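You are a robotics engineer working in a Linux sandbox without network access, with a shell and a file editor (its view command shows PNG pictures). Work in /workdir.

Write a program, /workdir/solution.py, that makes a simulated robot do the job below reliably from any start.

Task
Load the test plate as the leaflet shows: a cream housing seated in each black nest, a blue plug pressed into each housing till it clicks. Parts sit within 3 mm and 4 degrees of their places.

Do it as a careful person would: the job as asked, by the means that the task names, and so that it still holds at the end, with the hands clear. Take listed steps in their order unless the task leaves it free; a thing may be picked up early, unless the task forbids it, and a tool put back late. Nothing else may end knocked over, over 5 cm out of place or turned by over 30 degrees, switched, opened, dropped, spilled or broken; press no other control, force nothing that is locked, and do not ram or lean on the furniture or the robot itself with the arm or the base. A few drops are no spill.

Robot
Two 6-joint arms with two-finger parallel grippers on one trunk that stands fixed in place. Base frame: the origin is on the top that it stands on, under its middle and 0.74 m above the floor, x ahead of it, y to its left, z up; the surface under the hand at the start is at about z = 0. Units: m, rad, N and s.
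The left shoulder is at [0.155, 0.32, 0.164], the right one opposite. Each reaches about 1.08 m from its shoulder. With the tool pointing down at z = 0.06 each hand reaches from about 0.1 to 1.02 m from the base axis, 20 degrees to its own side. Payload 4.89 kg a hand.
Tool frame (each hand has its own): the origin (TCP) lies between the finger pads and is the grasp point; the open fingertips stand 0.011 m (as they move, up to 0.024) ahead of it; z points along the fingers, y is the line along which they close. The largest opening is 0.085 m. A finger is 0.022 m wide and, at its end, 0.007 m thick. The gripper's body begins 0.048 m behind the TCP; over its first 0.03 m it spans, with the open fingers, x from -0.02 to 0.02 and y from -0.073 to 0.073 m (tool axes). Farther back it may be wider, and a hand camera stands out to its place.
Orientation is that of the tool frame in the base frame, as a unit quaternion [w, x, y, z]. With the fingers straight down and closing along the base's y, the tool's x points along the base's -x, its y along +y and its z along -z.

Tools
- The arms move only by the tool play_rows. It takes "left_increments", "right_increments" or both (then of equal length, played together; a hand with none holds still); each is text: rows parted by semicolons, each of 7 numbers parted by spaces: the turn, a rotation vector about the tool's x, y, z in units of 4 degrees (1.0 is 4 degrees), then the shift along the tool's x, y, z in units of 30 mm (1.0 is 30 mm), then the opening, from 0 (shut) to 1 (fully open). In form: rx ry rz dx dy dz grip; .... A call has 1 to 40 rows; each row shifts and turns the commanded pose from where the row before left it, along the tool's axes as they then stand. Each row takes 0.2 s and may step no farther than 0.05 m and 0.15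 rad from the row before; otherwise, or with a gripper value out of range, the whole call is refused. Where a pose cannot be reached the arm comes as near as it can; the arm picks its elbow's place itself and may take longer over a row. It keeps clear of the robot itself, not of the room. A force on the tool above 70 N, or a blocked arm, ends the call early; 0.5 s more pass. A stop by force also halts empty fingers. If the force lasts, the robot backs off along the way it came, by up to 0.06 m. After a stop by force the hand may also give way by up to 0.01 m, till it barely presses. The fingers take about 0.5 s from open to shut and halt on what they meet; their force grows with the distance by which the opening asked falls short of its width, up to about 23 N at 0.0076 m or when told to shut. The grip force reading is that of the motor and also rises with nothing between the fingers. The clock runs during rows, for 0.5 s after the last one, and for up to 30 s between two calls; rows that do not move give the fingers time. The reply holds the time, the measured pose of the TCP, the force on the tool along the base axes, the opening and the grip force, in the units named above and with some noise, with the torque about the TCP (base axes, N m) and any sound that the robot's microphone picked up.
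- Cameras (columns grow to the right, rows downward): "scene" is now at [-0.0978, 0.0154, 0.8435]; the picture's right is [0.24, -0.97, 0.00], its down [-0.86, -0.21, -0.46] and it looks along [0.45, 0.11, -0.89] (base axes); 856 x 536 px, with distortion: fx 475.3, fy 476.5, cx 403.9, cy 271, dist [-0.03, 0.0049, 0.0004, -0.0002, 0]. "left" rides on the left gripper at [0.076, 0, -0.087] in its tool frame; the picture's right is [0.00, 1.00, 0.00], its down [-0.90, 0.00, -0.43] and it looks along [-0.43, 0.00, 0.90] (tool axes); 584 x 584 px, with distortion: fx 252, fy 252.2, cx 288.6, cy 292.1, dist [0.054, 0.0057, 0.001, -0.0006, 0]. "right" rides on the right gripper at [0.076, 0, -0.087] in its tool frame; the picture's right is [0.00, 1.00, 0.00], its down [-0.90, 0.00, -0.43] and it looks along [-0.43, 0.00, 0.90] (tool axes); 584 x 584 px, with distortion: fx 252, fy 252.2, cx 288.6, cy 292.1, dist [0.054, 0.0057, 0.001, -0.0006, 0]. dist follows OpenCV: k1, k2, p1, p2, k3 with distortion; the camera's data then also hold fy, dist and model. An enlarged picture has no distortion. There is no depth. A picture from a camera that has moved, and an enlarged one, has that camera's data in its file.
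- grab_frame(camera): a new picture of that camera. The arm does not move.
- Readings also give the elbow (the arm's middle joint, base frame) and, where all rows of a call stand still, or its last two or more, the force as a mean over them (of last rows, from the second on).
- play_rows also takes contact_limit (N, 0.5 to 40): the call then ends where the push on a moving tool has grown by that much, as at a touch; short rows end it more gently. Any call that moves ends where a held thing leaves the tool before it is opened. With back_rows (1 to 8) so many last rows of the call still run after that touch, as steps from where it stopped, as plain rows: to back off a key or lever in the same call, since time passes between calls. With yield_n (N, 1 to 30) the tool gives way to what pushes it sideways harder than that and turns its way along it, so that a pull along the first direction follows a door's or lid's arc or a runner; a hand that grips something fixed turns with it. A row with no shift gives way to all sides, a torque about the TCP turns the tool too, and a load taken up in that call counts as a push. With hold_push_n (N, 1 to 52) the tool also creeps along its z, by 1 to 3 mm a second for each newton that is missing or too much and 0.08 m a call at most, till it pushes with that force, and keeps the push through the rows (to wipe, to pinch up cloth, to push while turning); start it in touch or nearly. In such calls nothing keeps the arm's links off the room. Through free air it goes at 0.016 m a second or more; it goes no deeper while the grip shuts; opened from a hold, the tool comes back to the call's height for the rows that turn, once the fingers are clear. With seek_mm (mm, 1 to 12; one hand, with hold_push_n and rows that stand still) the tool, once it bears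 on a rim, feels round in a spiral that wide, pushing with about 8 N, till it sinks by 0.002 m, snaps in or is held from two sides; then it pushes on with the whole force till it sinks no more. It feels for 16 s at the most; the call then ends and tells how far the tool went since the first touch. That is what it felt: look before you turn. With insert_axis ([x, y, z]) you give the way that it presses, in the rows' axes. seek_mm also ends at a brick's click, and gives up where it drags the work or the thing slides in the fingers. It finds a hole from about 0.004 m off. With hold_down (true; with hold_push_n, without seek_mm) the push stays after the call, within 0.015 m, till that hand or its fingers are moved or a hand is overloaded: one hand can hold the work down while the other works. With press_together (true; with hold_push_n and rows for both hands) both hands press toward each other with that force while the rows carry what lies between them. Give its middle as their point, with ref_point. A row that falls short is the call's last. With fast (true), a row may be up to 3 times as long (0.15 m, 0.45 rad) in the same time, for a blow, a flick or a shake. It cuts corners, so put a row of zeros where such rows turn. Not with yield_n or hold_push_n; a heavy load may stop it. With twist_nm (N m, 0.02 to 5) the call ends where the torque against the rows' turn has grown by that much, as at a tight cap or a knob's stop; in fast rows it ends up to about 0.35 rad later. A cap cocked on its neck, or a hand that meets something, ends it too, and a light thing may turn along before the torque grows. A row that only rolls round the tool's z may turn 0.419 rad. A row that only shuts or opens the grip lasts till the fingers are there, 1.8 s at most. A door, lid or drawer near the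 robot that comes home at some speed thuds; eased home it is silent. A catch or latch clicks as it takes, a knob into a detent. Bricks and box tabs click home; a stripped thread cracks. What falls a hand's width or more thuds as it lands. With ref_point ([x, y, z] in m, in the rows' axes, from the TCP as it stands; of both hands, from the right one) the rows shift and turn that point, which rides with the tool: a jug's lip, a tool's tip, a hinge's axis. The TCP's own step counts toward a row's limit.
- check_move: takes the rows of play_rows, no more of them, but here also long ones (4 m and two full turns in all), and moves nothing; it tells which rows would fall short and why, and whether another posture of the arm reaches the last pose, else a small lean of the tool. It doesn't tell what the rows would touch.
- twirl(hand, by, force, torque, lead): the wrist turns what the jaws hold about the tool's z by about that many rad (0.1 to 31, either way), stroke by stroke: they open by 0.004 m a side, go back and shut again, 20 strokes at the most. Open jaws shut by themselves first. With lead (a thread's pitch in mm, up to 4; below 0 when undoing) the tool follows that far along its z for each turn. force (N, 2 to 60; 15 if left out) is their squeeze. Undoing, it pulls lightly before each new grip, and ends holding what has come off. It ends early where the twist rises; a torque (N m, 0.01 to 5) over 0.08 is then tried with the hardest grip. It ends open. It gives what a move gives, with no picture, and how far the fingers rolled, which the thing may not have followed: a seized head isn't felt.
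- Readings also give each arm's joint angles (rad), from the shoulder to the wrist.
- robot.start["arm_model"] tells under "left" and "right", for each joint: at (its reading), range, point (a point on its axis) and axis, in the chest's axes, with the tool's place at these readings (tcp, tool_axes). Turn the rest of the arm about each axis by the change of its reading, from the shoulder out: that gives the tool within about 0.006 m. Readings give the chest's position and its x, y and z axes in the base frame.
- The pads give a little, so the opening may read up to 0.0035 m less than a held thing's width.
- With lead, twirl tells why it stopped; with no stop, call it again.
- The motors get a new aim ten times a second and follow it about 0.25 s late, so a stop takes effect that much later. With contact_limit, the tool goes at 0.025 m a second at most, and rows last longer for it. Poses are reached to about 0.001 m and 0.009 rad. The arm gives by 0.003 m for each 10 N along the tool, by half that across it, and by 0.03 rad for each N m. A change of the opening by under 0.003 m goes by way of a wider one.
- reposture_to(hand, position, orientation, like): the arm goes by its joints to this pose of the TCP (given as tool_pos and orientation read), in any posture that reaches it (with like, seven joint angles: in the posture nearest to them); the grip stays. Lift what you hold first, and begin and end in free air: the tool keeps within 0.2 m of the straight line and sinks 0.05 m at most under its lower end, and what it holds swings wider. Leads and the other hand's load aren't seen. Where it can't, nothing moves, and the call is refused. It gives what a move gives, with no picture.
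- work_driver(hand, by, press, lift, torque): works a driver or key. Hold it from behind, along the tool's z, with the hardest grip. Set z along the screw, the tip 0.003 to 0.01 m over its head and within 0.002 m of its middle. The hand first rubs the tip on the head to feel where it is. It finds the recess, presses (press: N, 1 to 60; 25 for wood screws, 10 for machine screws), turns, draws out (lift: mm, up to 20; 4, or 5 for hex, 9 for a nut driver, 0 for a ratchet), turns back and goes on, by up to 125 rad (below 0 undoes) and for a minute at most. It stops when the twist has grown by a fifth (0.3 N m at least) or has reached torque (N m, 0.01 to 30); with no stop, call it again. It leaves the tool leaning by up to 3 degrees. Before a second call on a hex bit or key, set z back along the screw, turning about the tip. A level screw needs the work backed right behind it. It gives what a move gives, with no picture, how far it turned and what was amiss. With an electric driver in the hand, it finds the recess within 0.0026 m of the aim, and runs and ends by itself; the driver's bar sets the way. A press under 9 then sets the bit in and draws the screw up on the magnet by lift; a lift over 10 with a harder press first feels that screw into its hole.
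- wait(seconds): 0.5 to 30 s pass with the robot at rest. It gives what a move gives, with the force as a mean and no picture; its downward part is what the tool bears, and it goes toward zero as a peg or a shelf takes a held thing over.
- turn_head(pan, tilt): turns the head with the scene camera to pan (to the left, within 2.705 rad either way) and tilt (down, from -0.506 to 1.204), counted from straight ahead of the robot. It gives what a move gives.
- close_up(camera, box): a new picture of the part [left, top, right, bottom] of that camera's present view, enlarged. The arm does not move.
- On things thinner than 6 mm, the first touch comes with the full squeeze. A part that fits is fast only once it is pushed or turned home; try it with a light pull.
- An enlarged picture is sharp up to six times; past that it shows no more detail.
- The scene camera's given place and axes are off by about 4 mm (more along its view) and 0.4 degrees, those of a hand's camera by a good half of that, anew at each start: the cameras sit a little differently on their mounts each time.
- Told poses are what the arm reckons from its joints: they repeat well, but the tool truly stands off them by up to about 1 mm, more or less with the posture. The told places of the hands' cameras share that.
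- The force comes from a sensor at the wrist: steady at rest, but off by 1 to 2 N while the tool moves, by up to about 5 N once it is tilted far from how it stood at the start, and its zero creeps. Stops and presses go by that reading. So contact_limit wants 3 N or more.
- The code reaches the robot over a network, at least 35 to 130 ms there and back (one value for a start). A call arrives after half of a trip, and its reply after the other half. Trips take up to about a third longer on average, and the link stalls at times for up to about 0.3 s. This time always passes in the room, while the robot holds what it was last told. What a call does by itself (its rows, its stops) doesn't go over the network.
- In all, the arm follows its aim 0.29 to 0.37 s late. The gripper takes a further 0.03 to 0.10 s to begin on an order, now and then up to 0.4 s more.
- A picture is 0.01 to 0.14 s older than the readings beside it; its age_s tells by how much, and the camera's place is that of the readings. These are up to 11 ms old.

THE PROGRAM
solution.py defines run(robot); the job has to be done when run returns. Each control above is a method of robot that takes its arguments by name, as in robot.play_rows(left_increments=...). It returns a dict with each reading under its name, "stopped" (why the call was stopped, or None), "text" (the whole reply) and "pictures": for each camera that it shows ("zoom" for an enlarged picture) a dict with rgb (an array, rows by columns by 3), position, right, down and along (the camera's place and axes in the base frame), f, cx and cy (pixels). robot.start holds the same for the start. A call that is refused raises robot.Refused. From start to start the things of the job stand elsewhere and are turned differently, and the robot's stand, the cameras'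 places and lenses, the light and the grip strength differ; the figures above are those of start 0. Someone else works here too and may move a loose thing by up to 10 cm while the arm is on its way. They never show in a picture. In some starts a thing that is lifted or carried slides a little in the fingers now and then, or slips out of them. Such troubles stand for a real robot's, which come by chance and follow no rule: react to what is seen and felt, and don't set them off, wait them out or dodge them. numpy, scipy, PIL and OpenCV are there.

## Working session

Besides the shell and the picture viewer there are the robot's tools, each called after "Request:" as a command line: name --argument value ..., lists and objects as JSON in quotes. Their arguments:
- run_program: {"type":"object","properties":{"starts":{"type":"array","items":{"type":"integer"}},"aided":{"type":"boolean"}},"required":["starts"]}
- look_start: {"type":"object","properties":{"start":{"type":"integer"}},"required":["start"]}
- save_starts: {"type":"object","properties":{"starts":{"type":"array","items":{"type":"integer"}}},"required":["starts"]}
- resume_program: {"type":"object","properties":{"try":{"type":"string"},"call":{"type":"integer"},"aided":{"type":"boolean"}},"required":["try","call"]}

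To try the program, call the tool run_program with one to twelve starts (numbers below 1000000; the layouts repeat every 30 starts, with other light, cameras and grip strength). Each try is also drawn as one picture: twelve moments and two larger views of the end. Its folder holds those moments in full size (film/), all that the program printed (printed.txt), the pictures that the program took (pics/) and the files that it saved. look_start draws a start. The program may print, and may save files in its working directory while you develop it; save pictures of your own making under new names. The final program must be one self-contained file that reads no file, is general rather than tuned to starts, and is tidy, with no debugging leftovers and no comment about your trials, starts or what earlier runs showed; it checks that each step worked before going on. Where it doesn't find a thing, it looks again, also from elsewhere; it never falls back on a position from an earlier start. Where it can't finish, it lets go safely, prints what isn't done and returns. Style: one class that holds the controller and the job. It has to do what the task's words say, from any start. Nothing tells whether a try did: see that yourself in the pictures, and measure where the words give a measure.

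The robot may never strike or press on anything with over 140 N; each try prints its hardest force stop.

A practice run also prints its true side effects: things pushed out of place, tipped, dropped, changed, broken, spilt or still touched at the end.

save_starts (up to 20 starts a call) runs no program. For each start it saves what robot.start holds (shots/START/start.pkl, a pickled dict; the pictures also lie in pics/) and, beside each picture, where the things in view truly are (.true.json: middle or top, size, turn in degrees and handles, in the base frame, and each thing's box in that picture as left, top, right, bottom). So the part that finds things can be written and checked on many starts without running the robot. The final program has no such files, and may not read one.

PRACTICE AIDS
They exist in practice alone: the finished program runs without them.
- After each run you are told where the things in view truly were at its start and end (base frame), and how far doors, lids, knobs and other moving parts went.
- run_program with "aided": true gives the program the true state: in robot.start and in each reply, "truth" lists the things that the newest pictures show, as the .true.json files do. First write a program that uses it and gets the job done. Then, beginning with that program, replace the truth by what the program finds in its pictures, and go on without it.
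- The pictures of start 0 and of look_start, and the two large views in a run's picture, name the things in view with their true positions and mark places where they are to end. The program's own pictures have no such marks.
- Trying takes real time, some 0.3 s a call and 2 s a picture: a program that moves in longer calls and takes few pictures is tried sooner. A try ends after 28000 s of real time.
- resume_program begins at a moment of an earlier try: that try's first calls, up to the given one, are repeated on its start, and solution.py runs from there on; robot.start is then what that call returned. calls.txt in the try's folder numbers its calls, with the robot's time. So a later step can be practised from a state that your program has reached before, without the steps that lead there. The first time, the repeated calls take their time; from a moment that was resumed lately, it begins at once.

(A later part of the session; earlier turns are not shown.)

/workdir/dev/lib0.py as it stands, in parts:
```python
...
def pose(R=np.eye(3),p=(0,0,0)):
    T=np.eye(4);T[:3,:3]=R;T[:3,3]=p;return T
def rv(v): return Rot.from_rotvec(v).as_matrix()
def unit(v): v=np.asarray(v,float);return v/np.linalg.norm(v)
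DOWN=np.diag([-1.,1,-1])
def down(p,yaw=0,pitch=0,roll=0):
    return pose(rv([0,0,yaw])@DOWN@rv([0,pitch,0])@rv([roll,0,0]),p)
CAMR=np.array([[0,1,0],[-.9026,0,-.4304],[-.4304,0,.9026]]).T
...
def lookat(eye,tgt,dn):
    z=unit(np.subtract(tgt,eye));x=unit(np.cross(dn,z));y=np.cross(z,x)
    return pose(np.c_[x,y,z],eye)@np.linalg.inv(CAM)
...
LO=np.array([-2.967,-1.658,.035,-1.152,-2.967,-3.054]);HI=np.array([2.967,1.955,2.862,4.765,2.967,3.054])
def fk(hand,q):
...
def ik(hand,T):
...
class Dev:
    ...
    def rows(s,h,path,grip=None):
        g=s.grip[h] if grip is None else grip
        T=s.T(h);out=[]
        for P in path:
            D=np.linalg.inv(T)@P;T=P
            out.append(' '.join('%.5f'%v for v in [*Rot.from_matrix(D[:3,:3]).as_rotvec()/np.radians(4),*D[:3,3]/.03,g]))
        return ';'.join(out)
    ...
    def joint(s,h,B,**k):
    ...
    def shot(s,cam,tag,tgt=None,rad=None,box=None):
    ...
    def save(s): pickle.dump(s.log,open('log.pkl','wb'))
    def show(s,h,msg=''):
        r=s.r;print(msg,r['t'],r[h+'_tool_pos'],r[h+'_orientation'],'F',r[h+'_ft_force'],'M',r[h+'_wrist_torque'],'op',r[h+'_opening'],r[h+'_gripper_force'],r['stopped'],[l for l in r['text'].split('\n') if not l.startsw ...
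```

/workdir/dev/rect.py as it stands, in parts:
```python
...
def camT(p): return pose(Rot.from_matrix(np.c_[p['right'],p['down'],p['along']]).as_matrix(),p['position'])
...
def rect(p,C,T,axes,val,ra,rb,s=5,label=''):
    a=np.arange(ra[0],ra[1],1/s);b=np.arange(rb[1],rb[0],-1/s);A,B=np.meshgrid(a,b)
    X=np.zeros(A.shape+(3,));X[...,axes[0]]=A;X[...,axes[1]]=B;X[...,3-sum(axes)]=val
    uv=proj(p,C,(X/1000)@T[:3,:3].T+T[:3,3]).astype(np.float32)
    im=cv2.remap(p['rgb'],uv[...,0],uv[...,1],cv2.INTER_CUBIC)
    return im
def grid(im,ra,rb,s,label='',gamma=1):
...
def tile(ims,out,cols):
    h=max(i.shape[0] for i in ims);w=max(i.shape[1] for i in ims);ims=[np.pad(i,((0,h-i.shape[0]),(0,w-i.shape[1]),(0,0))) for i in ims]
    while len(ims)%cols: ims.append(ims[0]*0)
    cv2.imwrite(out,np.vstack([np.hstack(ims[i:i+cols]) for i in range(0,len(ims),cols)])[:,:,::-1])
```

View /workdir/dev/a.png

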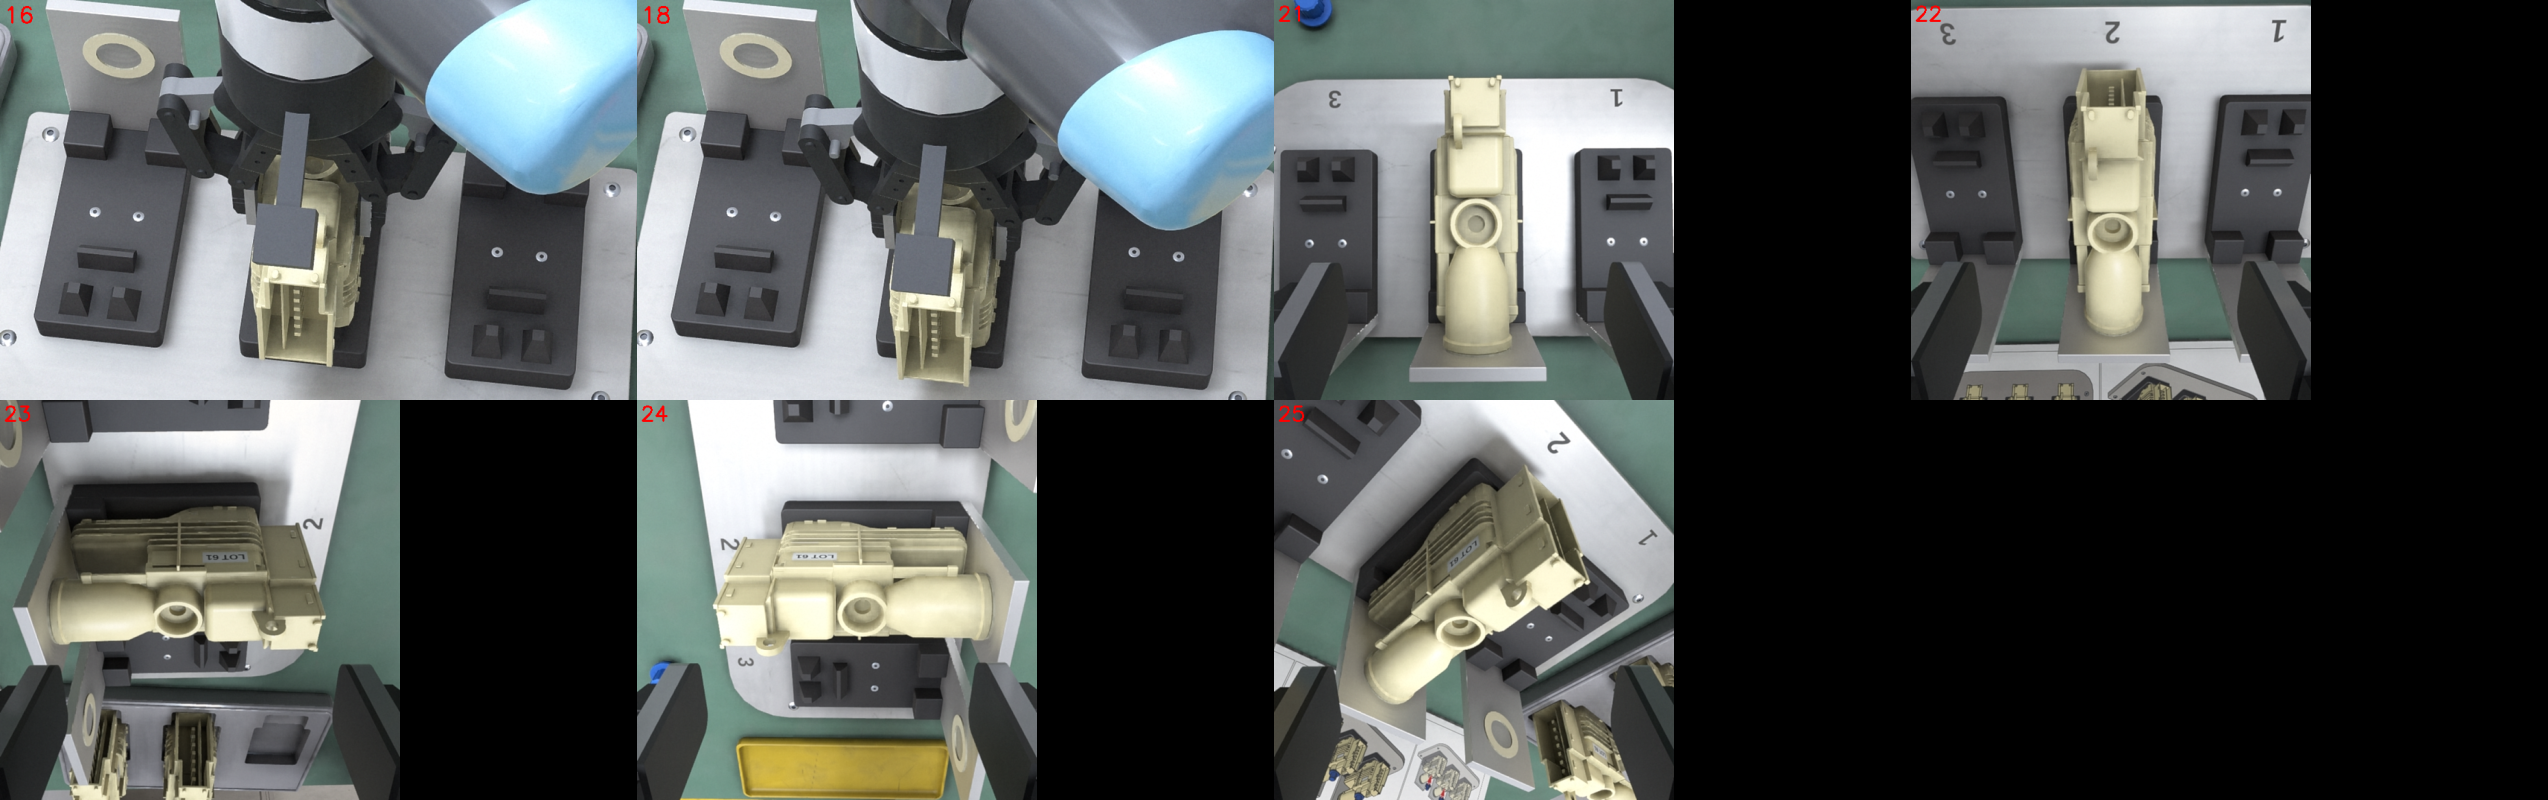

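```bash
cd /workdir/dev; cat > g3.py <<'E'
from rect import *
L=pickle.load(open('../runs/009_start84/log.pkl','rb'))
G=pose(DOWN@rv([0,0,np.pi]),(.008,0,.064))  # tool in housing frame (origin at foot)
ims=[]
def HT(l): return l['T']['right']@np.linalg.inv(G)
for i,ax,v,ra,rb,s in [(6,(0,2),0,(-85,85),(-10,115),5.5),(6,(0,2),-22,(-85,85),(-10,115),5.5)]:
    p=L[i]['pic'];ims.append(grid(rect(p,camT(p),HT(L[i]),ax,v,ra,rb,s),ra,rb,s,f'{i} {ax} {v}',1.3))
r=[]
for i,ax,v,ra,rb,s in [(4,(1,2),-73,(-40,45),(-10,115),5.5),(8,(1,2),73,(-40,45),(-10,115),5.5),(8,(1,2),30,(-40,45),(-10,115),5.5),(4,(1,2),-10,(-40,45),(-10,115),5.5)]:
    p=L[i]['pic'];r.append(grid(rect(p,camT(p),HT(L[i]),ax,v,ra,rb,s),ra,rb,s,f'{i} {ax} {v}',1.3))
ims+= [np.hstack(r[:2]),np.hstack(r[2:])]
H=pose(rv([0,0,np.pi]),(.335,.0648,.031))
for i,ax,v,ra,rb,s in [(21,(0,1),90,(-85,85),(-35,35),5.5),(21,(0,1),68,(-85,85),(-35,35),5.5)]:
    p=L[i]['pic'];ims.append(grid(rect(p,camT(p),H,ax,v,ra,rb,s),ra,rb,s,f'{i} {ax} {v}',1.5))
w=min(i.shape[1] for i in ims);ims=[i[:,:w] for i in ims]
cv2.imwrite('a.png',np.vstack([np.hstack(ims[i:i+2]) for i in (0,2,4)])[:,:,::-1])
E
python3 g3.py
```

```text
(no output)
```

View /workdir/dev/a.png

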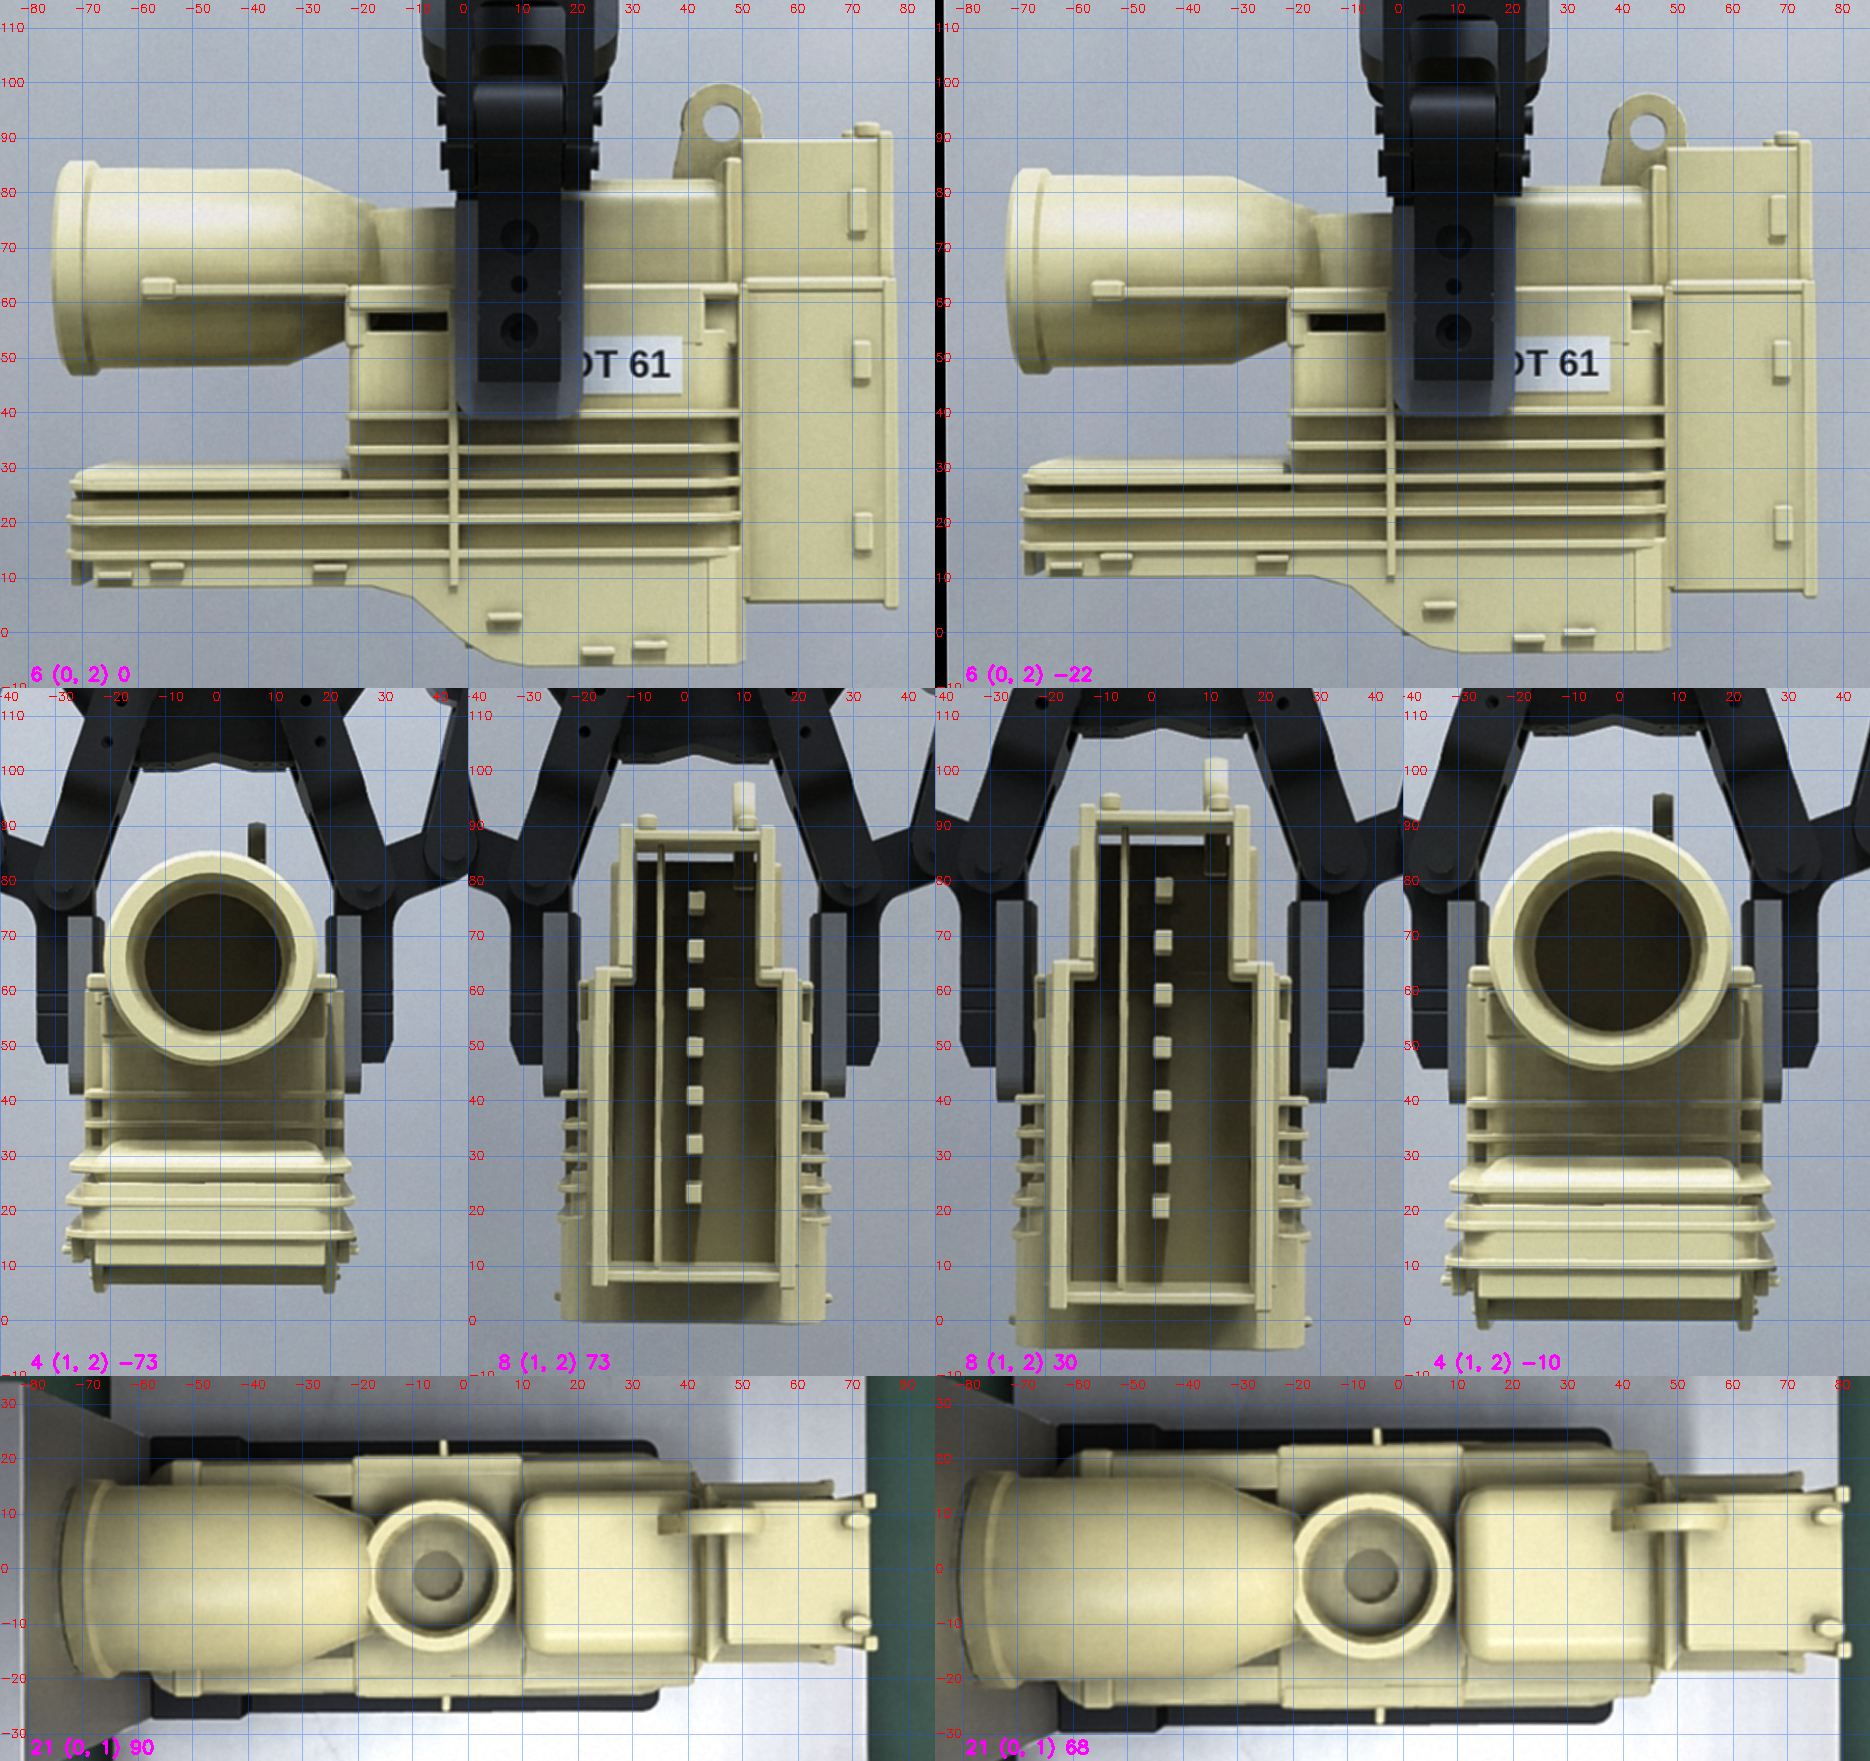

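```bash
cd /workdir; cat > dev/e6.py <<'E'
import re
def run(robot):
    d=Dev(robot);rng=np.random.default_rng(0);out=[]
    d.shot('scene','s0')
    d.joint('left',down((.35,.75,.35),1.0))
    d.joint('right',down((.35,-.3,.35),0))
    def probe(h,A,B,tag):
        q0=ik(h,d.T(h));qa=ik(h,A)
        if qa is None or not((qa>LO).all() and (qa<HI).all()):return
        Hh=pose(p=(0,0,max(0,.3-A[2,3])))@A;qh=ik(h,Hh)
        if qh is None:return
        path=[fk(h,q0+(qh-q0)*t) for t in np.linspace(0,1,9)[1:]]+[A,B]
        try:r=robot.check_move(**{h+'_increments':d.rows(h,path)})
        except robot.Refused as e: print(e);return
        out.append((tag,h,A,B,r['text'],ik('left',d.T('left')),ik('right',d.T('right'))))
    for i in range(170):
        a=rng.uniform(-1.6,1.6);z=rng.choice([.015,.06,.1,.16,.25]);e=np.array([np.cos(a),np.sin(a),0]);b=np.array([.06,.42,z])
        R=down((0,0,0),a+rng.uniform(-3,3))[:3,:3]
        if i%2: R=rv(np.r_[rng.normal(0,.25,2),0])@R
        probe('left',pose(R,b+.33*e),pose(R,b+.05*e),'own')
    for i in range(50):
        a=rng.uniform(-1.5,0);z=rng.choice([.015,.06,.1,.2]);e=np.array([np.cos(a),np.sin(a),0]);b=np.array([.06,.42,z])
        R=down((0,0,0),1+rng.uniform(-2.8,2.8))[:3,:3]
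        probe('right',pose(R,b+.36*e),pose(R,b+.02*e),'other')
    for i in range(70):
        z=rng.choice([.015,.06,.1,.2,.3,.4]);y=rng.uniform(-.15,.15);h='right' if i%2 else 'left'
        if h=='left' : d.grip[h]=1
        R=down((0,0,0),(1 if h=='right' else -1)+rng.uniform(-2.5,2.5))[:3,:3]
        probe(h,pose(R,(.25,y,z)),pose(R,(-.1,y,z)),'pole')
    pickle.dump(out,open('probe.pkl','wb'))
    h='right'
    for e,c,dn in [((.3,-.2,.3),(-.05,0,.25),(0,1,0)),((.0,-.22,.35),(-.0,0,.2),(1,0,0))]:
        for dd in (dn,(0,0,1),(-1,0,0),(1,0,0),(0,-1,0)):
            T=lookat(e,c,dd);q=ik(h,T)
            if q is not None and (q>LO).all() and (q<HI).all() and q[4]>.4:
                d.joint(h,T);d.shot(h,'pole');break
    d.joint(h,down((.25,-.15,.25),0))
    c=np.array([.171,-.063,.013])
    for e,dn in [((.171,-.063,.2),(1,0,0)),((.171,-.19,.13),(0,1,0)),((.171,-.25,.11),(0,1,0))]:
        T=lookat(e,c,dn);print(T[:3,3],ik(h,T));d.joint(h,T);d.shot(h,'plug',c,.03)
    d.save()
E
cat dev/lib0.py dev/e6.py > solution.py
```

```text
(no output)
```

Request:
run_program --starts '[84]' --aided true

```text
start 84: the program crashed; ended at 50 s after 288 calls; force stops 0; side effects: none; picture: runs/010_start84/film.png
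truly, at the start (base frame, m): valve housing middle [0.083, 0.148, 0.052], turned -85.0 degrees; valve housing middle [0.34, 0.36, 0.06], turned -95.0 degrees; valve housing middle [0.436, 0.351, 0.06], turned -95.0 degrees; test plug middle [0.482, -0.15, 0.013], turned 131.0 degrees; test plug middle [0.127, -0.002, 0.013], turned -46.0 degrees; test plug middle [0.171, -0.063, 0.013], turned 8.0 degrees; leaflet middle [0.629, 0.104, 0.133], turned -89.0 degrees; pocket tray middle [0.34, 0.358, 0.011], turned -95.0 degrees; plug tray middle [0.328, -0.185, 0.006], turned -90.0 degrees
truly, at the end (base frame, m): valve housing middle [0.083, 0.148, 0.052], turned -85.0 degrees; valve housing middle [0.34, 0.36, 0.06], turned -95.0 degrees; valve housing middle [0.436, 0.351, 0.06], turned -95.0 degrees; test plug middle [0.482, -0.15, 0.013], turned 131.0 degrees; test plug middle [0.127, -0.002, 0.013], turned -46.0 degrees; test plug middle [0.171, -0.063, 0.013], turned 8.0 degrees; plug tray middle [0.328, -0.185, 0.006], turned -90.0 degrees; diaphragm tray middle [0.318, -0.355, 0.005], turned -90.0 degrees; diaphragm middle [0.318, -0.39, 0.012], turned 90.0 degrees; diaphragm middle [0.388, -0.39, 0.012], turned 90.0 degrees; plunger holder middle [0.318, -0.47, 0.007], turned -90.0 degrees; plunger middle [0.388, -0.47, 0.018], turned 90.0 degrees
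[ 0.20215495 -0.063       0.08875572] [0.65274791 0.03274456 2.21693836 1.88757276 1.30629203 0.60407104]
[ 0.171      -0.08707397  0.07753903] [ 0.61632664 -0.3156437   2.71327233  2.62542527  1.26217032 -0.91890368]
[ 0.171      -0.1369049   0.08643264] [ 0.02789061 -1.01638389  2.87258318  1.87727897  0.92372875 -1.53583865]
Traceback (most recent call last):
  File "solution.py", line 132, in run
    T=lookat(e,c,dn);print(T[:3,3],ik(h,T));d.joint(h,T);d.shot(h,'plug',c,.03)
                                            ~~~~~~~^^^^^
  File "solution.py", line 67, in joint
    assert q1 is not None and (q1>LO).all() and (q1<HI).all(),q1
           ^^^^^^^^^^^^^^^^^^^^^^^^^^^^^^^^^^^^^^^^^^^^^^^^^^
AssertionError: [ 0.02789061 -1.01638389  2.87258318  1.87727897  0.92372875 -1.53583865]
```

```bash
cd /workdir/dev; ls ../runs/010_start84/pics; python3 - <<'E'
from rect import *
import re,collections,glob
P=pickle.load(open('../runs/010_start84/probe.pkl','rb'))
print(len(P),collections.Counter((p[0],re.sub(r'[\d.]+ m and [\d.]+ rad.*','',p[4])[-75:]) for p in P))
f=sorted(glob.glob('../runs/010_start84/pics/*.png'))
tile([cv2.resize(cv2.imread(x)[:,:,::-1],(450,450)) for x in f if 'scene' not in x and '000' not in x],'a.png',4)
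E
```

```text
000_left.json
000_left.png
000_right.json
000_right.png
000_scene.json
000_scene.png
001_scene.json
001_scene.png
287_right.json
287_right.png
290_right.json
290_right.png
294_zoom.json
294_zoom.png
296_zoom.json
296_zoom.png
276 Counter({('own', " fall short: row 10 (row 10: the arm would meet the robot's body; short by "): 147, ('pole', " fall short: row 10 (row 10: the arm would meet the robot's body; short by "): 51, ('other', 'uld fall short: row 10 (row 10: the arm would meet the other arm; short by '): 41, ('pole', 'every row is in reach'): 17, ('own', 'short: row 10 (row 10: joint 6 at its end (1 is at the shoulder); short by '): 11, ('own', ": row 10 (row 10: the arm can't take that pose from this posture; short by "): 3, ('own', "all short: row 9, 10 (row 9: the arm would meet the robot's body; short by "): 3, ('pole', 'uld fall short: row 10 (row 10: the arm would meet the other arm; short by '): 2, ('other', " fall short: row 10 (row 10: the arm would meet the robot's body; short by "): 1})
```

View /workdir/dev/a.png

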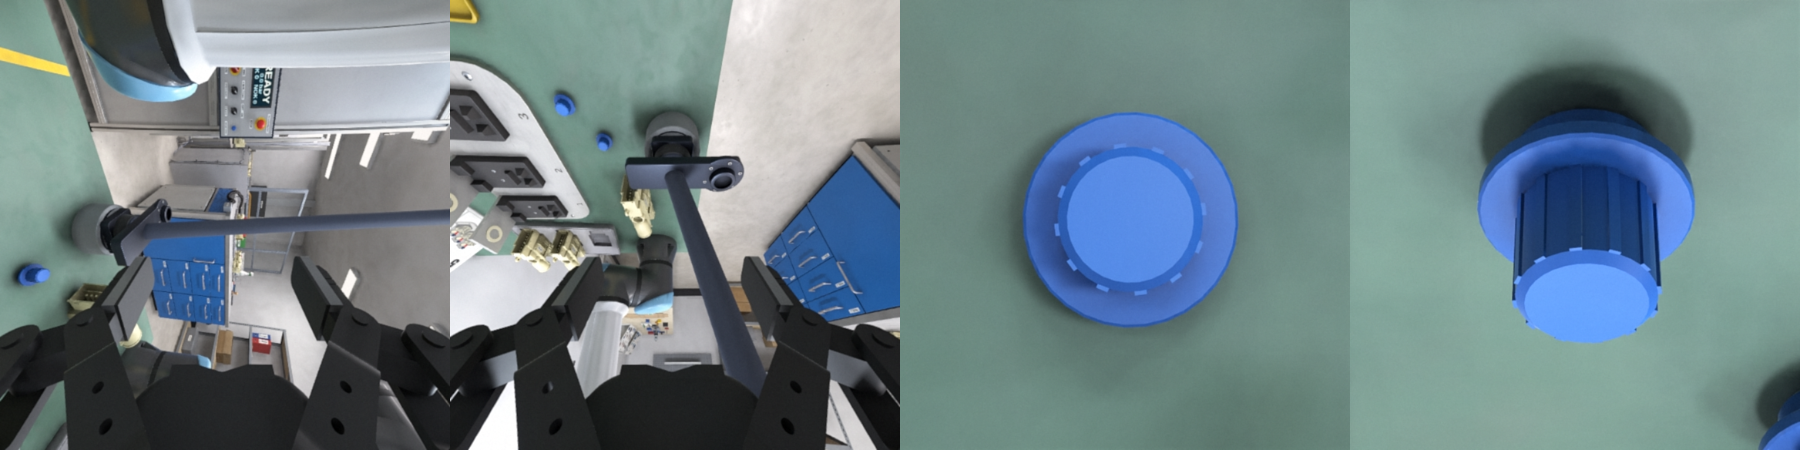

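```bash
cd /workdir/dev; cat > g4.py <<'E'
from rect import *
import re,itertools
P=pickle.load(open('../runs/010_start84/probe.pkl','rb'))
def caps(hand,q):
    s=-1 if hand=='left' else 1
    a=s*q[0];h=np.array([np.cos(a),np.sin(a),0]);n=s*np.array([-h[1],h[0],0]);ez=np.array([0,0,1.])
    B=np.array([.06,-s*.42,.164]);d=lambda t:h*np.sin(t)+ez*np.cos(t)
    E=B+.425*d(q[1]);w1=E+.007*n+.392*d(q[1]+q[2]);w2=w1+.127*n
    t=q[1]+q[2]-q[3];u=h*np.cos(t)-ez*np.sin(t);z=fk(hand,q)[:3,2];W=w2+.1*u
    return dict(base=(B-.164*ez,B+.02*ez,.06),sh=(B+.038*n,B+.158*n,.06),up=(B+.138*n,B+.138*n+.4*d(q[1]),.05),el=(E+.027*n,E+.147*n,.055),
      fore=(E+.007*n,w1,.038),w1=(w1-.02*n,w1+.12*n,.04),w2=(w2-.01*u,w2+.11*u,.04),w3=(W-.02*z,W+.06*z,.04))
def bx(x,y,z): return np.array(list(itertools.product(np.linspace(*x,3),np.linspace(*y,3),np.linspace(*z,3))))/1000
G={'cam':bx((-12.5,12.5),(-12.5,12.5),(-25,0))/1@CAMR.T+[.076,0,-.087],'box':bx((-58,-38),(-19,19),(-120,-80)),
 'body':np.array([[.0375*np.cos(a),.0375*np.sin(a),z] for a in np.arange(16)*np.pi/8 for z in (-.14,-.12,-.1)]),
 'link':np.vstack([bx((-14,14),(60,73),(-92,-40)),bx((-14,14),(-73,-60),(-92,-40))]),'pad':np.vstack([bx((-11,11),(43,52),(-27,11)),bx((-11,11),(-52,-43),(-27,11))])}
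def dist(X,c):
    a,b,r=c;t=np.clip((X-a)@(b-a)/((b-a)@(b-a)),0,1);return (np.linalg.norm(X-a-t[:,None]*(b-a),axis=1)-r).min()
rows=[]
for tag,h,A,B,text,ql,qr in P:
    m=re.search(r"\(row 10: the arm would meet (the robot's body|the other arm); short by ([\d.]+) m",text)
    if not m or 'row 9' in text: continue
    T=B.copy();T[:3,3]-=unit(B[:3,3]-A[:3,3])*float(m[2]);q=ik(h,T)
    if q is None: continue
    C=caps(h,q);parts={k:(v@T[:3,:3].T+T[:3,3],0) for k,v in G.items()}
    for k in ('w1','w2','w3','fore'): parts[k]=(np.linspace(C[k][0],C[k][1],12),C[k][2])
    if tag=='own': O={k:C[k] for k in ('base','sh','up')};parts.pop('fore')
    elif tag=='other':
        O=caps('left',ql)
        if 'body' in m[1]: continue
    else:
        if 'other' in m[1]: continue
        O={'foot':(np.array([0,0,0.]),np.array([0,0,.12]),.05),'pole':(np.array([0,0,.15]),np.array([-.1,0,.85]),.015)}
    best=min((dist(X,c)-r,k,o) for k,(X,r) in parts.items() for o,c in O.items())
    rows.append((tag,best[1],best[2],round(best[0]*1000),round(T[2,3],2),np.round(T[:2,3],3)))
import collections
D=collections.defaultdict(list)
for r in rows: D[r[:3]].append((r[3],r[4]) if r[0]=='pole' else r[3])
for k in sorted(D): print(k,[(a,float(b)) for a,b in sorted(D[k])] if k[0]=='pole' else sorted(D[k]))
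E
python3 g4.py
```

```text
('other', 'box', 'sh') [-1, 5, 6]
('other', 'cam', 'sh') [-1, 1, 7, 12, 16, 17, 17, 22, 23, 29]
('other', 'cam', 'up') [4]
('other', 'link', 'sh') [1, 1, 2, 3, 4, 7, 8, 10, 11, 12, 12, 13, 14, 19, 20]
('other', 'link', 'up') [27]
('other', 'pad', 'sh') [16, 18]
('other', 'w2', 'up') [15, 16, 17, 18, 21, 21, 22, 22, 24]
('own', 'box', 'sh') [22, 22, 23]
('own', 'cam', 'sh') [16, 17, 17, 18, 19, 20, 21, 21, 21, 21, 22, 22, 23, 24, 25, 25, 26, 26, 27, 29, 34, 47]
('own', 'link', 'sh') [10, 11, 12, 15, 15, 19, 19, 20, 21, 21, 21, 21, 21, 23, 23, 23, 24, 25, 25, 25, 26, 26, 26, 27, 27, 27, 27, 27, 27, 27, 27, 27, 28, 28, 28, 29, 29, 29, 29, 29, 30, 30, 30, 30, 31, 35, 35, 36, 36]
('own', 'pad', 'sh') [15, 16, 17, 18, 18, 19, 19, 19, 20, 20, 21, 21, 22, 22, 22, 22, 22, 23, 23, 23, 23, 23, 25, 26, 27, 27, 28, 48, 52, 66]
('own', 'w1', 'base') [36, 36, 36, 36, 36, 37, 37, 37, 37, 37, 37, 37, 37, 37, 38, 38, 38, 38, 39, 39, 40]
('own', 'w2', 'up') [35, 35, 36, 38, 38, 39, 39, 40, 40, 40, 40, 40, 40, 40, 40, 40, 42, 42, 42, 42, 42, 42]
('pole', 'body', 'pole') [(-13, 0.4), (-12, 0.2)]
('pole', 'box', 'foot') [(-29, 0.06), (-27, 0.02), (-25, 0.02)]
('pole', 'box', 'pole') [(-14, 0.3), (-13, 0.2), (-12, 0.3), (-10, 0.2), (-7, 0.2)]
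('pole', 'cam', 'foot') [(-32, 0.02), (-25, 0.06), (-10, 0.06)]
('pole', 'cam', 'pole') [(-13, 0.1), (-10, 0.3), (-10, 0.4), (-4, 0.1)]
('pole', 'link', 'foot') [(-27, 0.1), (-26, 0.1), (-25, 0.1), (-23, 0.06), (-21, 0.06), (-5, 0.02), (-4, 0.02), (-3, 0.02)]
('pole', 'link', 'pole') [(-10, 0.3), (-9, 0.2), (-5, 0.3), (2, 0.2)]
('pole', 'pad', 'foot') [(-18, 0.1)]
('pole', 'pad', 'pole') [(-14, 0.3), (-12, 0.3), (-10, 0.3)]
('pole', 'w2', 'pole') [(-53, 0.4), (-52, 0.4), (-50, 0.4), (-46, 0.4), (-39, 0.2), (-37, 0.2), (-26, 0.4), (-25, 0.06), (-24, 0.06), (-23, 0.06), (-22, 0.1), (-21, 0.02), (-19, 0.4), (-15, 0.02), (-14, 0.2), (-13, 0.06), (-5, 0.2)]
('pole', 'w3', 'pole') [(-14, 0.2)]
```

```bash
cd /workdir/dev; cat > p1_geom.py <<'E'
"""Loads the test plate: a housing into each nest, then a plug into each housing."""
import itertools
from types import SimpleNamespace as Record

import cv2
import numpy as np
from scipy import ndimage
from scipy.spatial import ConvexHull
from scipy.spatial.transform import Rotation

MM = 0.001
UP = np.array([0.0, 0.0, 1.0])
HANDS = ("left", "right")


# ---------------------------------------------------------------- poses

def unit(v):
    return np.asarray(v, float) / np.linalg.norm(v, axis=-1, keepdims=True)


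def wrap(angle):
    return (angle + np.pi) % (2 * np.pi) - np.pi


def pose(rotation, position):
    T = np.eye(4)
    T[:3, :3], T[:3, 3] = rotation, position
    return T


def shift(x=0.0, y=0.0, z=0.0):
    return pose(np.eye(3), (x, y, z))


def turn(x=0.0, y=0.0, z=0.0):
    return pose(Rotation.from_rotvec((x, y, z)).as_matrix(), (0, 0, 0))


def inverse(T):
    return pose(T[:3, :3].T, -T[:3, :3].T @ T[:3, 3])


def place(T, points):
    return np.asarray(points, float) @ T[:3, :3].T + T[:3, 3]


def rotation_of(T):
    return Rotation.from_matrix(T[:3, :3]).as_rotvec()


def heading(T):
    return np.arctan2(T[1, 0], T[0, 0])


def lean(T):
    return np.arccos(np.clip(T[2, 2], -1, 1))


def apart(A, B):
    """Distance and angle between two poses."""
    return np.linalg.norm(A[:3, 3] - B[:3, 3]), np.linalg.norm(rotation_of(inverse(A) @ B))


def straight(A, B, step=0.01):
    """Poses on the straight way from A (left out) to B."""
    distance, angle = apart(A, B)
    count = int(max(distance / step, angle / (4 * step))) + 1
    about = rotation_of(inverse(A) @ B)
    return [pose((A @ turn(*about * s))[:3, :3], A[:3, 3] + s * (B - A)[:3, 3])
            for s in np.arange(1, count + 1) / count]


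# ---------------------------------------------------------------- shapes (drawn in mm)

def block(x, y, z):
    return list(itertools.product(x, y, z))


def rounded(x, y, radius, heights):
    """Upright prism on a rectangle with round corners."""
    corners = [(x[1] - radius, y[1] - radius), (x[0] + radius, y[1] - radius),
               (x[0] + radius, y[0] + radius), (x[1] - radius, y[0] + radius)]
    return [(cx + radius * np.cos(a), cy + radius * np.sin(a), z)
            for k, (cx, cy) in enumerate(corners)
            for a in (k + np.arange(4) / 3) * np.pi / 2 for z in heights]


def turned(axis, centre, *sections):
    """Round body along an axis; each section is (place on the axis, radius)."""
    return [np.insert(np.add(centre, radius * np.array([np.cos(a), np.sin(a)])), axis, along)
            for along, radius in sections for a in np.arange(24) * np.pi / 12]


def shape(solids, soft=(), circles=(), spacing=2.5):
    """Model made of convex solids, with points along every edge that a picture may show.

    Edges of soft solids show in outline only. Circles are marks on a face:
    (axis, side that faces out, centre, place on the axis, radius).
    An edge row holds point, direction, both face normals and whether it is sharp.
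    """
    rows, planes, corners = [], [], []
    for number, points in enumerate([*solids, *soft]):
        points = np.array(points, float)
        hull = ConvexHull(points)
        corners.append(points[hull.vertices] * MM)
        planes.append(np.unique(hull.equations.round(5), axis=0) * (1, 1, 1, MM))
        for face, neighbours in enumerate(hull.neighbors):
            for opposite, other in enumerate(neighbours):
                first, second = hull.equations[[face, other], :3]
                if other < face or first @ second > 0.9995:
                    continue
                a, b = points[np.delete(hull.simplices[face], opposite)]
                count = max(1, round(np.linalg.norm(b - a) / spacing))
                sharp = number < len(solids) and first @ second < 0.75
                rows += [[*(a + (b - a) * (k + 0.5) / count) * MM, *unit(b - a), *first, *second, sharp]
                         for k in range(count)]
    for axis, side, centre, along, radius in circles:
        normal = np.eye(3)[axis] * side
        for a in np.linspace(0, 2 * np.pi, max(10, int(9 * radius / spacing)), endpoint=False):
            spoke = np.insert([np.cos(a), np.sin(a)], axis, 0)
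            point = np.insert(np.array(centre, float), axis, along) + radius * spoke
            rows.append([*point * MM, *np.cross(normal, spoke), *normal, *normal, True])
    return Record(edges=np.array(rows), planes=planes, corners=corners,
                  points=np.vstack(corners))


# Housing: origin under the middle of its foot, x toward the connector, the tube at -x.
PORT = np.array([-5.2, 0.0, 80.6])
HOUSING = shape(
    solids=[
        [(x, y, z) for x, z in ((47, 0), (9, 0), (0, 3.5), (-11, 14), (47, 14)) for y in (-23.5, 23.5)],
        block((-22, 46.5), (-22.3, 22.3), (33, 66.3)),
        block((-22, 11), (-23.3, 23.3), (63, 66.5)),
        block((47, 73.5), (-18, 18), (11, 67)),
        block((47, 73.5), (-12.8, 12.8), (67, 92.5)),
        block((-57, -22), (-22.5, 22.5), (65, 66.8)),
        turned(0, (0, 70.3), (-74, 19.2), (-68.7, 19.2)),
        turned(2, PORT[:2], (66, 14.3), (PORT[2], 14.3)),
    ],
    soft=[
        rounded((-70.5, 47), (-25.3, 25.3), 7, (19, 32)) + rounded((-70, 47), (-23.5, 23.5), 5, (14.3,)),
        block((-22, 46), (-25.3, 25.3), (32, 44.5)),
        turned(0, (0, 70.3), (-69, 17.8), (-34, 17.5), (-17.5, 10.5)),
        rounded((10.5, 45.5), (-15, 15), 4, (66, 83)) + rounded((12, 45.5), (-13, 13), 3, (85.5,)),
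        turned(1, (44.5, 96.3), (8.3, 7.3), (12, 7.3)) + block((37, 52), (8.3, 12), (85,)),
    ],
    circles=[(2, 1, PORT[:2], PORT[2], 11.6), (0, -1, (0, 70.3), -74, 15.2)])

# Plug: origin under the middle of its spigot.
PLUG = shape(
    solids=[turned(2, (0, 0), (7, 14.5), (9.5, 14.5))],
    soft=[turned(2, (0, 0), (0, 10), (2, 11.2), (7, 11.2)),
          turned(2, (0, 0), (9.5, 9.2), (25, 9.2), (26, 8))],
    circles=[(2, 1, (0, 0), 26, 7.9)], spacing=1.5)

# Plate: origin on the bench under the middle nest's screws, x toward the uprights.
NEST_Y = (110, 0, -110)
PLATE = shape(
    solids=[rounded((-127, 20), (-170, 170), 45, (0, 12)) + block((57,), (-170, 170), (0, 12))]
    + [np.add(solid, (0, y, 0)) for y in NEST_Y for solid in (
        rounded((-67.5, 54.5), (-33, 33), 3, (12, 30)),
        block((33, 54.5), (11, 33), (30, 43)),
        block((33, 54.5), (-33, -11), (30, 43)),
        block((54.8, 62), (-33, 33), (12, 133)))],
    circles=[mark for y in NEST_Y for mark in (
        (2, 1, (0, y - 12), 30.3, 3.1), (2, 1, (0, y + 12), 30.3, 3.1),
        (0, -1, (y, 100.5), 54.5, 17.5), (0, -1, (y, 100.5), 54.5, 11))],
    spacing=4)


# ---------------------------------------------------------------- pictures

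def project(view, points):
    """Pixels of points (base frame) and their depths."""
    local = (points - view.eye) @ view.axes
    depth = np.maximum(local[..., 2:], 1e-3)
    flat = local[..., :2] / depth
    if view.dist is not None:
        k1, k2, p1, p2, _ = view.dist
        flat = np.clip(flat, -2, 2)
        x, y = flat[..., :1], flat[..., 1:]
        r2 = x * x + y * y
        flat = flat * (1 + k1 * r2 + k2 * r2 * r2) + np.concatenate(
            [2 * p1 * x * y + p2 * (r2 + 2 * x * x), p1 * (r2 + 2 * y * y) + 2 * p2 * x * y], -1)
    return flat * view.focal + view.centre, depth[..., 0]


def sample(image, pixels):
    """Picture values at a table of pixels; zero outside the picture."""
    return cv2.remap(image, np.clip(pixels, -9, 9999).astype(np.float32), None, cv2.INTER_LINEAR)


def hidden(model, T, points, eye):
    """Which points lie behind the model, as seen from the eye."""
    back = inverse(T)
    points, eye = place(back, points), place(back, eye)
    result = np.zeros(len(points), bool)
    for planes in model.planes:
        near = points @ planes[:, :3].T + planes[:, 3] + 0.25 * MM
        far = eye @ planes[:, :3].T + planes[:, 3] + 0.25 * MM
        with np.errstate(divide="ignore", invalid="ignore"):
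            crossing = near / (near - far)
        enter = np.where(near > far, crossing, 0).max(1, initial=0)
        leave = np.where(near < far, crossing, 1).min(1, initial=1)
        result |= enter < leave
    return result


def visible_edges(model, T, view, covers):
    """Edge points that the view shows, each with the way across its edge (model frame)."""
    points, along, first, second, sharp = np.split(model.edges, (3, 6, 9, 12), axis=1)
    sight = place(inverse(T), view.eye) - points
    facing = (first * sight).sum(1) > 0, (second * sight).sum(1) > 0
    outline = facing[0] != facing[1]
    keep = np.flatnonzero(outline | (facing[0] & (sharp[:, 0] > 0)))
    across = np.cross(along[keep], unit(sight[keep]))
    pixels, _ = project(view, place(T, points[keep]))
    usable = (sample(view.clear, pixels[None])[0] > 0.99) & (np.linalg.norm(across, axis=1) > 0.25)
    keep, across = keep[usable], unit(across[usable])
    across *= np.where((across * (first + second)[keep]).sum(1) < 0, -1, 1)[:, None]
    seen = np.ones(len(keep), bool)
    for cover, where in [(model, T), *covers]:
        seen[seen] = ~hidden(cover, where, place(T, points[keep[seen]]), view.eye)
    return points[keep[seen]], across[seen], outline[keep[seen]]


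def find_edges(model, T, view, covers, reach, colour):
    """Searches across each visible edge of the model for the edge in the picture.

    With a colour, only the outline counts, where that colour ends. Gives the points, the
    ways across, how far off the picture's edges lie (m) and how clear they are (0 to 1).
    """
    points, across, outline = visible_edges(model, T, view, covers)
    if colour:
        outline[outline] = ~hidden(model, T, place(T, (points + 1.5 * MM * across)[outline]), view.eye)
        points, across = points[outline], across[outline]
    if len(points) < 6:
        return points[:0], across[:0], np.zeros(0), np.zeros(0)
    depth = project(view, place(T, points))[1]
    step = max(0.7 * np.median(depth) / view.focal[0], reach / 16)
    count = int(reach / step) + 4
    offsets = np.arange(-count, count + 1) * step
    pixels, _ = project(view, place(T, points[:, None] + offsets[:, None] * across[:, None]))
    if colour:
        profile = sample(view.colours[colour], pixels)
        strength = np.maximum(-ndimage.gaussian_filter1d(profile, 1.2, axis=1, order=1), 0) / 0.12
    else:
        slope = ndimage.gaussian_filter1d(sample(view.tones, pixels), 1.0, axis=1, order=1)
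        strength = np.linalg.norm(slope, axis=2) / 0.035
    before, here, after = strength[:, :-2], strength[:, 1:-1], strength[:, 2:]
    clarity = here ** 2 / (1 + here ** 2) * ((here > before) & (here >= after))
    best = np.argmax(clarity * np.exp(-(offsets[1:-1] / max(reach, 2 * step)) ** 2), axis=1)
    before, here, after, clarity = (a[np.arange(len(best)), best] for a in (before, here, after, clarity))
    between = 0.5 * (before - after) / np.minimum(before - 2 * here + after, -1e-6)
    return points, across, offsets[1:-1][best] + step * np.clip(between, -1, 1), clarity


def fit(model, start, views, spread, stages, covers=()):
    """Moves the model from its start pose onto the edges in the views.

    spread is the doubt about that pose (turns, then shifts, on the model's axes); each stage
    is (search reach, colour or None). Gives the pose and the share of edges that agree.
    """
    T, agreement = start, 0.0
    for reach, colour in stages:
        points, across, offsets, clarity = map(np.concatenate, zip(
            *(find_edges(model, T, view, covers, reach, colour) for view in views)))
        if len(points) < 12:
            return T, 0.0
        effect = np.hstack([np.cross(points, across), across])
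        moved = inverse(start) @ T
        moved = np.r_[rotation_of(moved), moved[:3, 3]]
        stiffness = (max(reach, 2 * MM) / np.asarray(spread)) ** 2
        change = np.zeros(6)
        for scale in (reach, reach / 2, reach / 3, reach / 4, reach / 4):
            weight = clarity / (1 + ((offsets - effect @ change) / scale) ** 2) ** 2
            change = np.linalg.solve(effect.T * weight @ effect + np.diag(stiffness),
                                     effect.T * weight @ offsets - stiffness * moved)
        T = T @ shift(*change[3:]) @ turn(*change[:3])
        error = (offsets - effect @ change) / max(reach / 2, 0.6 * MM)
        agreement = np.mean(np.minimum(2 * clarity, 1) * np.exp(-error ** 2))
    return T, agreement
E
cat > vt.py <<'E'
from p1_geom import *
import pickle
from rect import tile
def mkview(p,E=np.eye(4)):
    C=pose(Rotation.from_matrix(np.c_[p['right'],p['down'],p['along']]).as_matrix(),p['position'])@E
    rgb=p['rgb'].astype(np.float32)
    clear=np.zeros(rgb.shape[:2],np.float32);clear[3:-3,3:-3]=1
    return Record(eye=C[:3,3],axes=C[:3,:3],focal=np.array([p['f'],p.get('fy',p['f'])]),centre=np.array([p['cx'],p['cy']]),dist=p.get('dist'),rgb=p['rgb'],
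      tones=np.log(cv2.GaussianBlur(rgb,(0,0),.8)+30),clear=clear,colours={})
def draw(view,items,covers=(),scale=1,crop=None):
    im=cv2.resize(view.rgb,None,fx=scale,fy=scale,interpolation=cv2.INTER_CUBIC)
    for m,T in items:
        pts,_,_=visible_edges(m,T,view,[*covers,*[(a,b) for a,b in items if b is not T]])
        if not len(pts): continue
        for u,v in (project(view,place(T,pts))[0]+.5)*scale-.5: cv2.circle(im,(int(u*16),int(v*16)),14,(255,0,0),-1,cv2.LINE_AA,4)
    return im
FINE=[(r*MM,None) for r in (4,3,2,2,1.5,1.2,1.2)]
E
cat > g5.py <<'E'
from vt import *
import time
DOWN=turn(y=np.pi)
L6=pickle.load(open('../runs/006_start24/log.pkl','rb'));L9=pickle.load(open('../runs/009_start84/log.pkl','rb'))
jobs=[(L6[i],shift(.083,.148,0)@turn(z=np.radians(-85))) for i in (1,2,3,4,5,6)]
jobs+=[(L9[i],shift(.335,.0648,.031)@turn(z=np.pi)) for i in (21,22,23,24,25)]
G=shift(.0093,0,.068)@turn(x=np.pi)
jobs+=[(L9[i],L9[i]['T']['right']@inverse(G)) for i in (4,5,6,7,8,9,12)]
ims=[];R=[]
for l,T0 in jobs:
    v=mkview(l['pic'])
    if l['tag']=='hs': v.clear*=cv2.erode((v.rgb.max(2)>70).astype(np.float32),np.ones((5,5)))
    t=time.time();T,a=fit(HOUSING,T0,[v],[.02]*3+[.004]*3,FINE);D=inverse(T0)@T
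    print(l['tag'],np.round(np.degrees(rotation_of(D)),1),np.round(D[:3,3]*1000,1),round(a,2),round(time.time()-t,2))
    ims.append(draw(v,[(HOUSING,T)]))
tile([ims[i] for i in (1,2,4,8,12,13)],'a.png',3)
E
python3 g5.py
```

```text
hz [0.5 0.2 0.4] [ 1.7 -0.4 -1.1] 0.6 0.05
hz [0.4 0.2 0.5] [ 0.8 -0.9  1. ] 0.67 0.04
hz [-0.3  0.3  0.5] [ 1.9 -2.1 -1.1] 0.63 0.05
hz [-0.1 -0.2  0.4] [ 0.8 -2.1 -0.8] 0.6 0.05
hz [0.2 0.4 0.2] [-0.6 -2.7 -2.5] 0.61 0.05
hz [-0.1  0.4  0.5] [ 1.9 -1.2 -0.9] 0.66 0.05
sz [0.5 0.1 0.3] [-0.9 -0.3  1.5] 0.58 0.04
sz [-0.   0.4  0.6] [ 0.3 -1.3  1. ] 0.53 0.05
sz [-0.6  0.3  0.6] [-0.7  0.5  0.6] 0.6 0.05
sz [ 0.9 -0.2  0.2] [-0.9 -1.3  0.8] 0.58 0.05
sz [-0.3  0.4  0.2] [-0.3 -0.3 -0.2] 0.6 0.05
hs [ 0.  -0.3  0. ] [ 0.1 -1.7  0.3] 0.59 0.03
hs [-0.1  0.2  0.2] [ 1.4 -1.2 -0.4] 0.5 0.05
hs [0.1 0.3 0.1] [ 1.9  0.9 -0. ] 0.57 0.04
hs [-0.3  0.2  0. ] [ 0.8  1.5 -0.4] 0.49 0.04
hs [-0.3  0.1 -0. ] [-0.3 -0.6  0.2] 0.44 0.03
hs [-0.1  0.  -0.5] [ 0.3 -0.1 -0.4] 0.46 0.05
hs [0.  0.2 0.1] [2.6 1.3 0. ] 0.62 0.04
```

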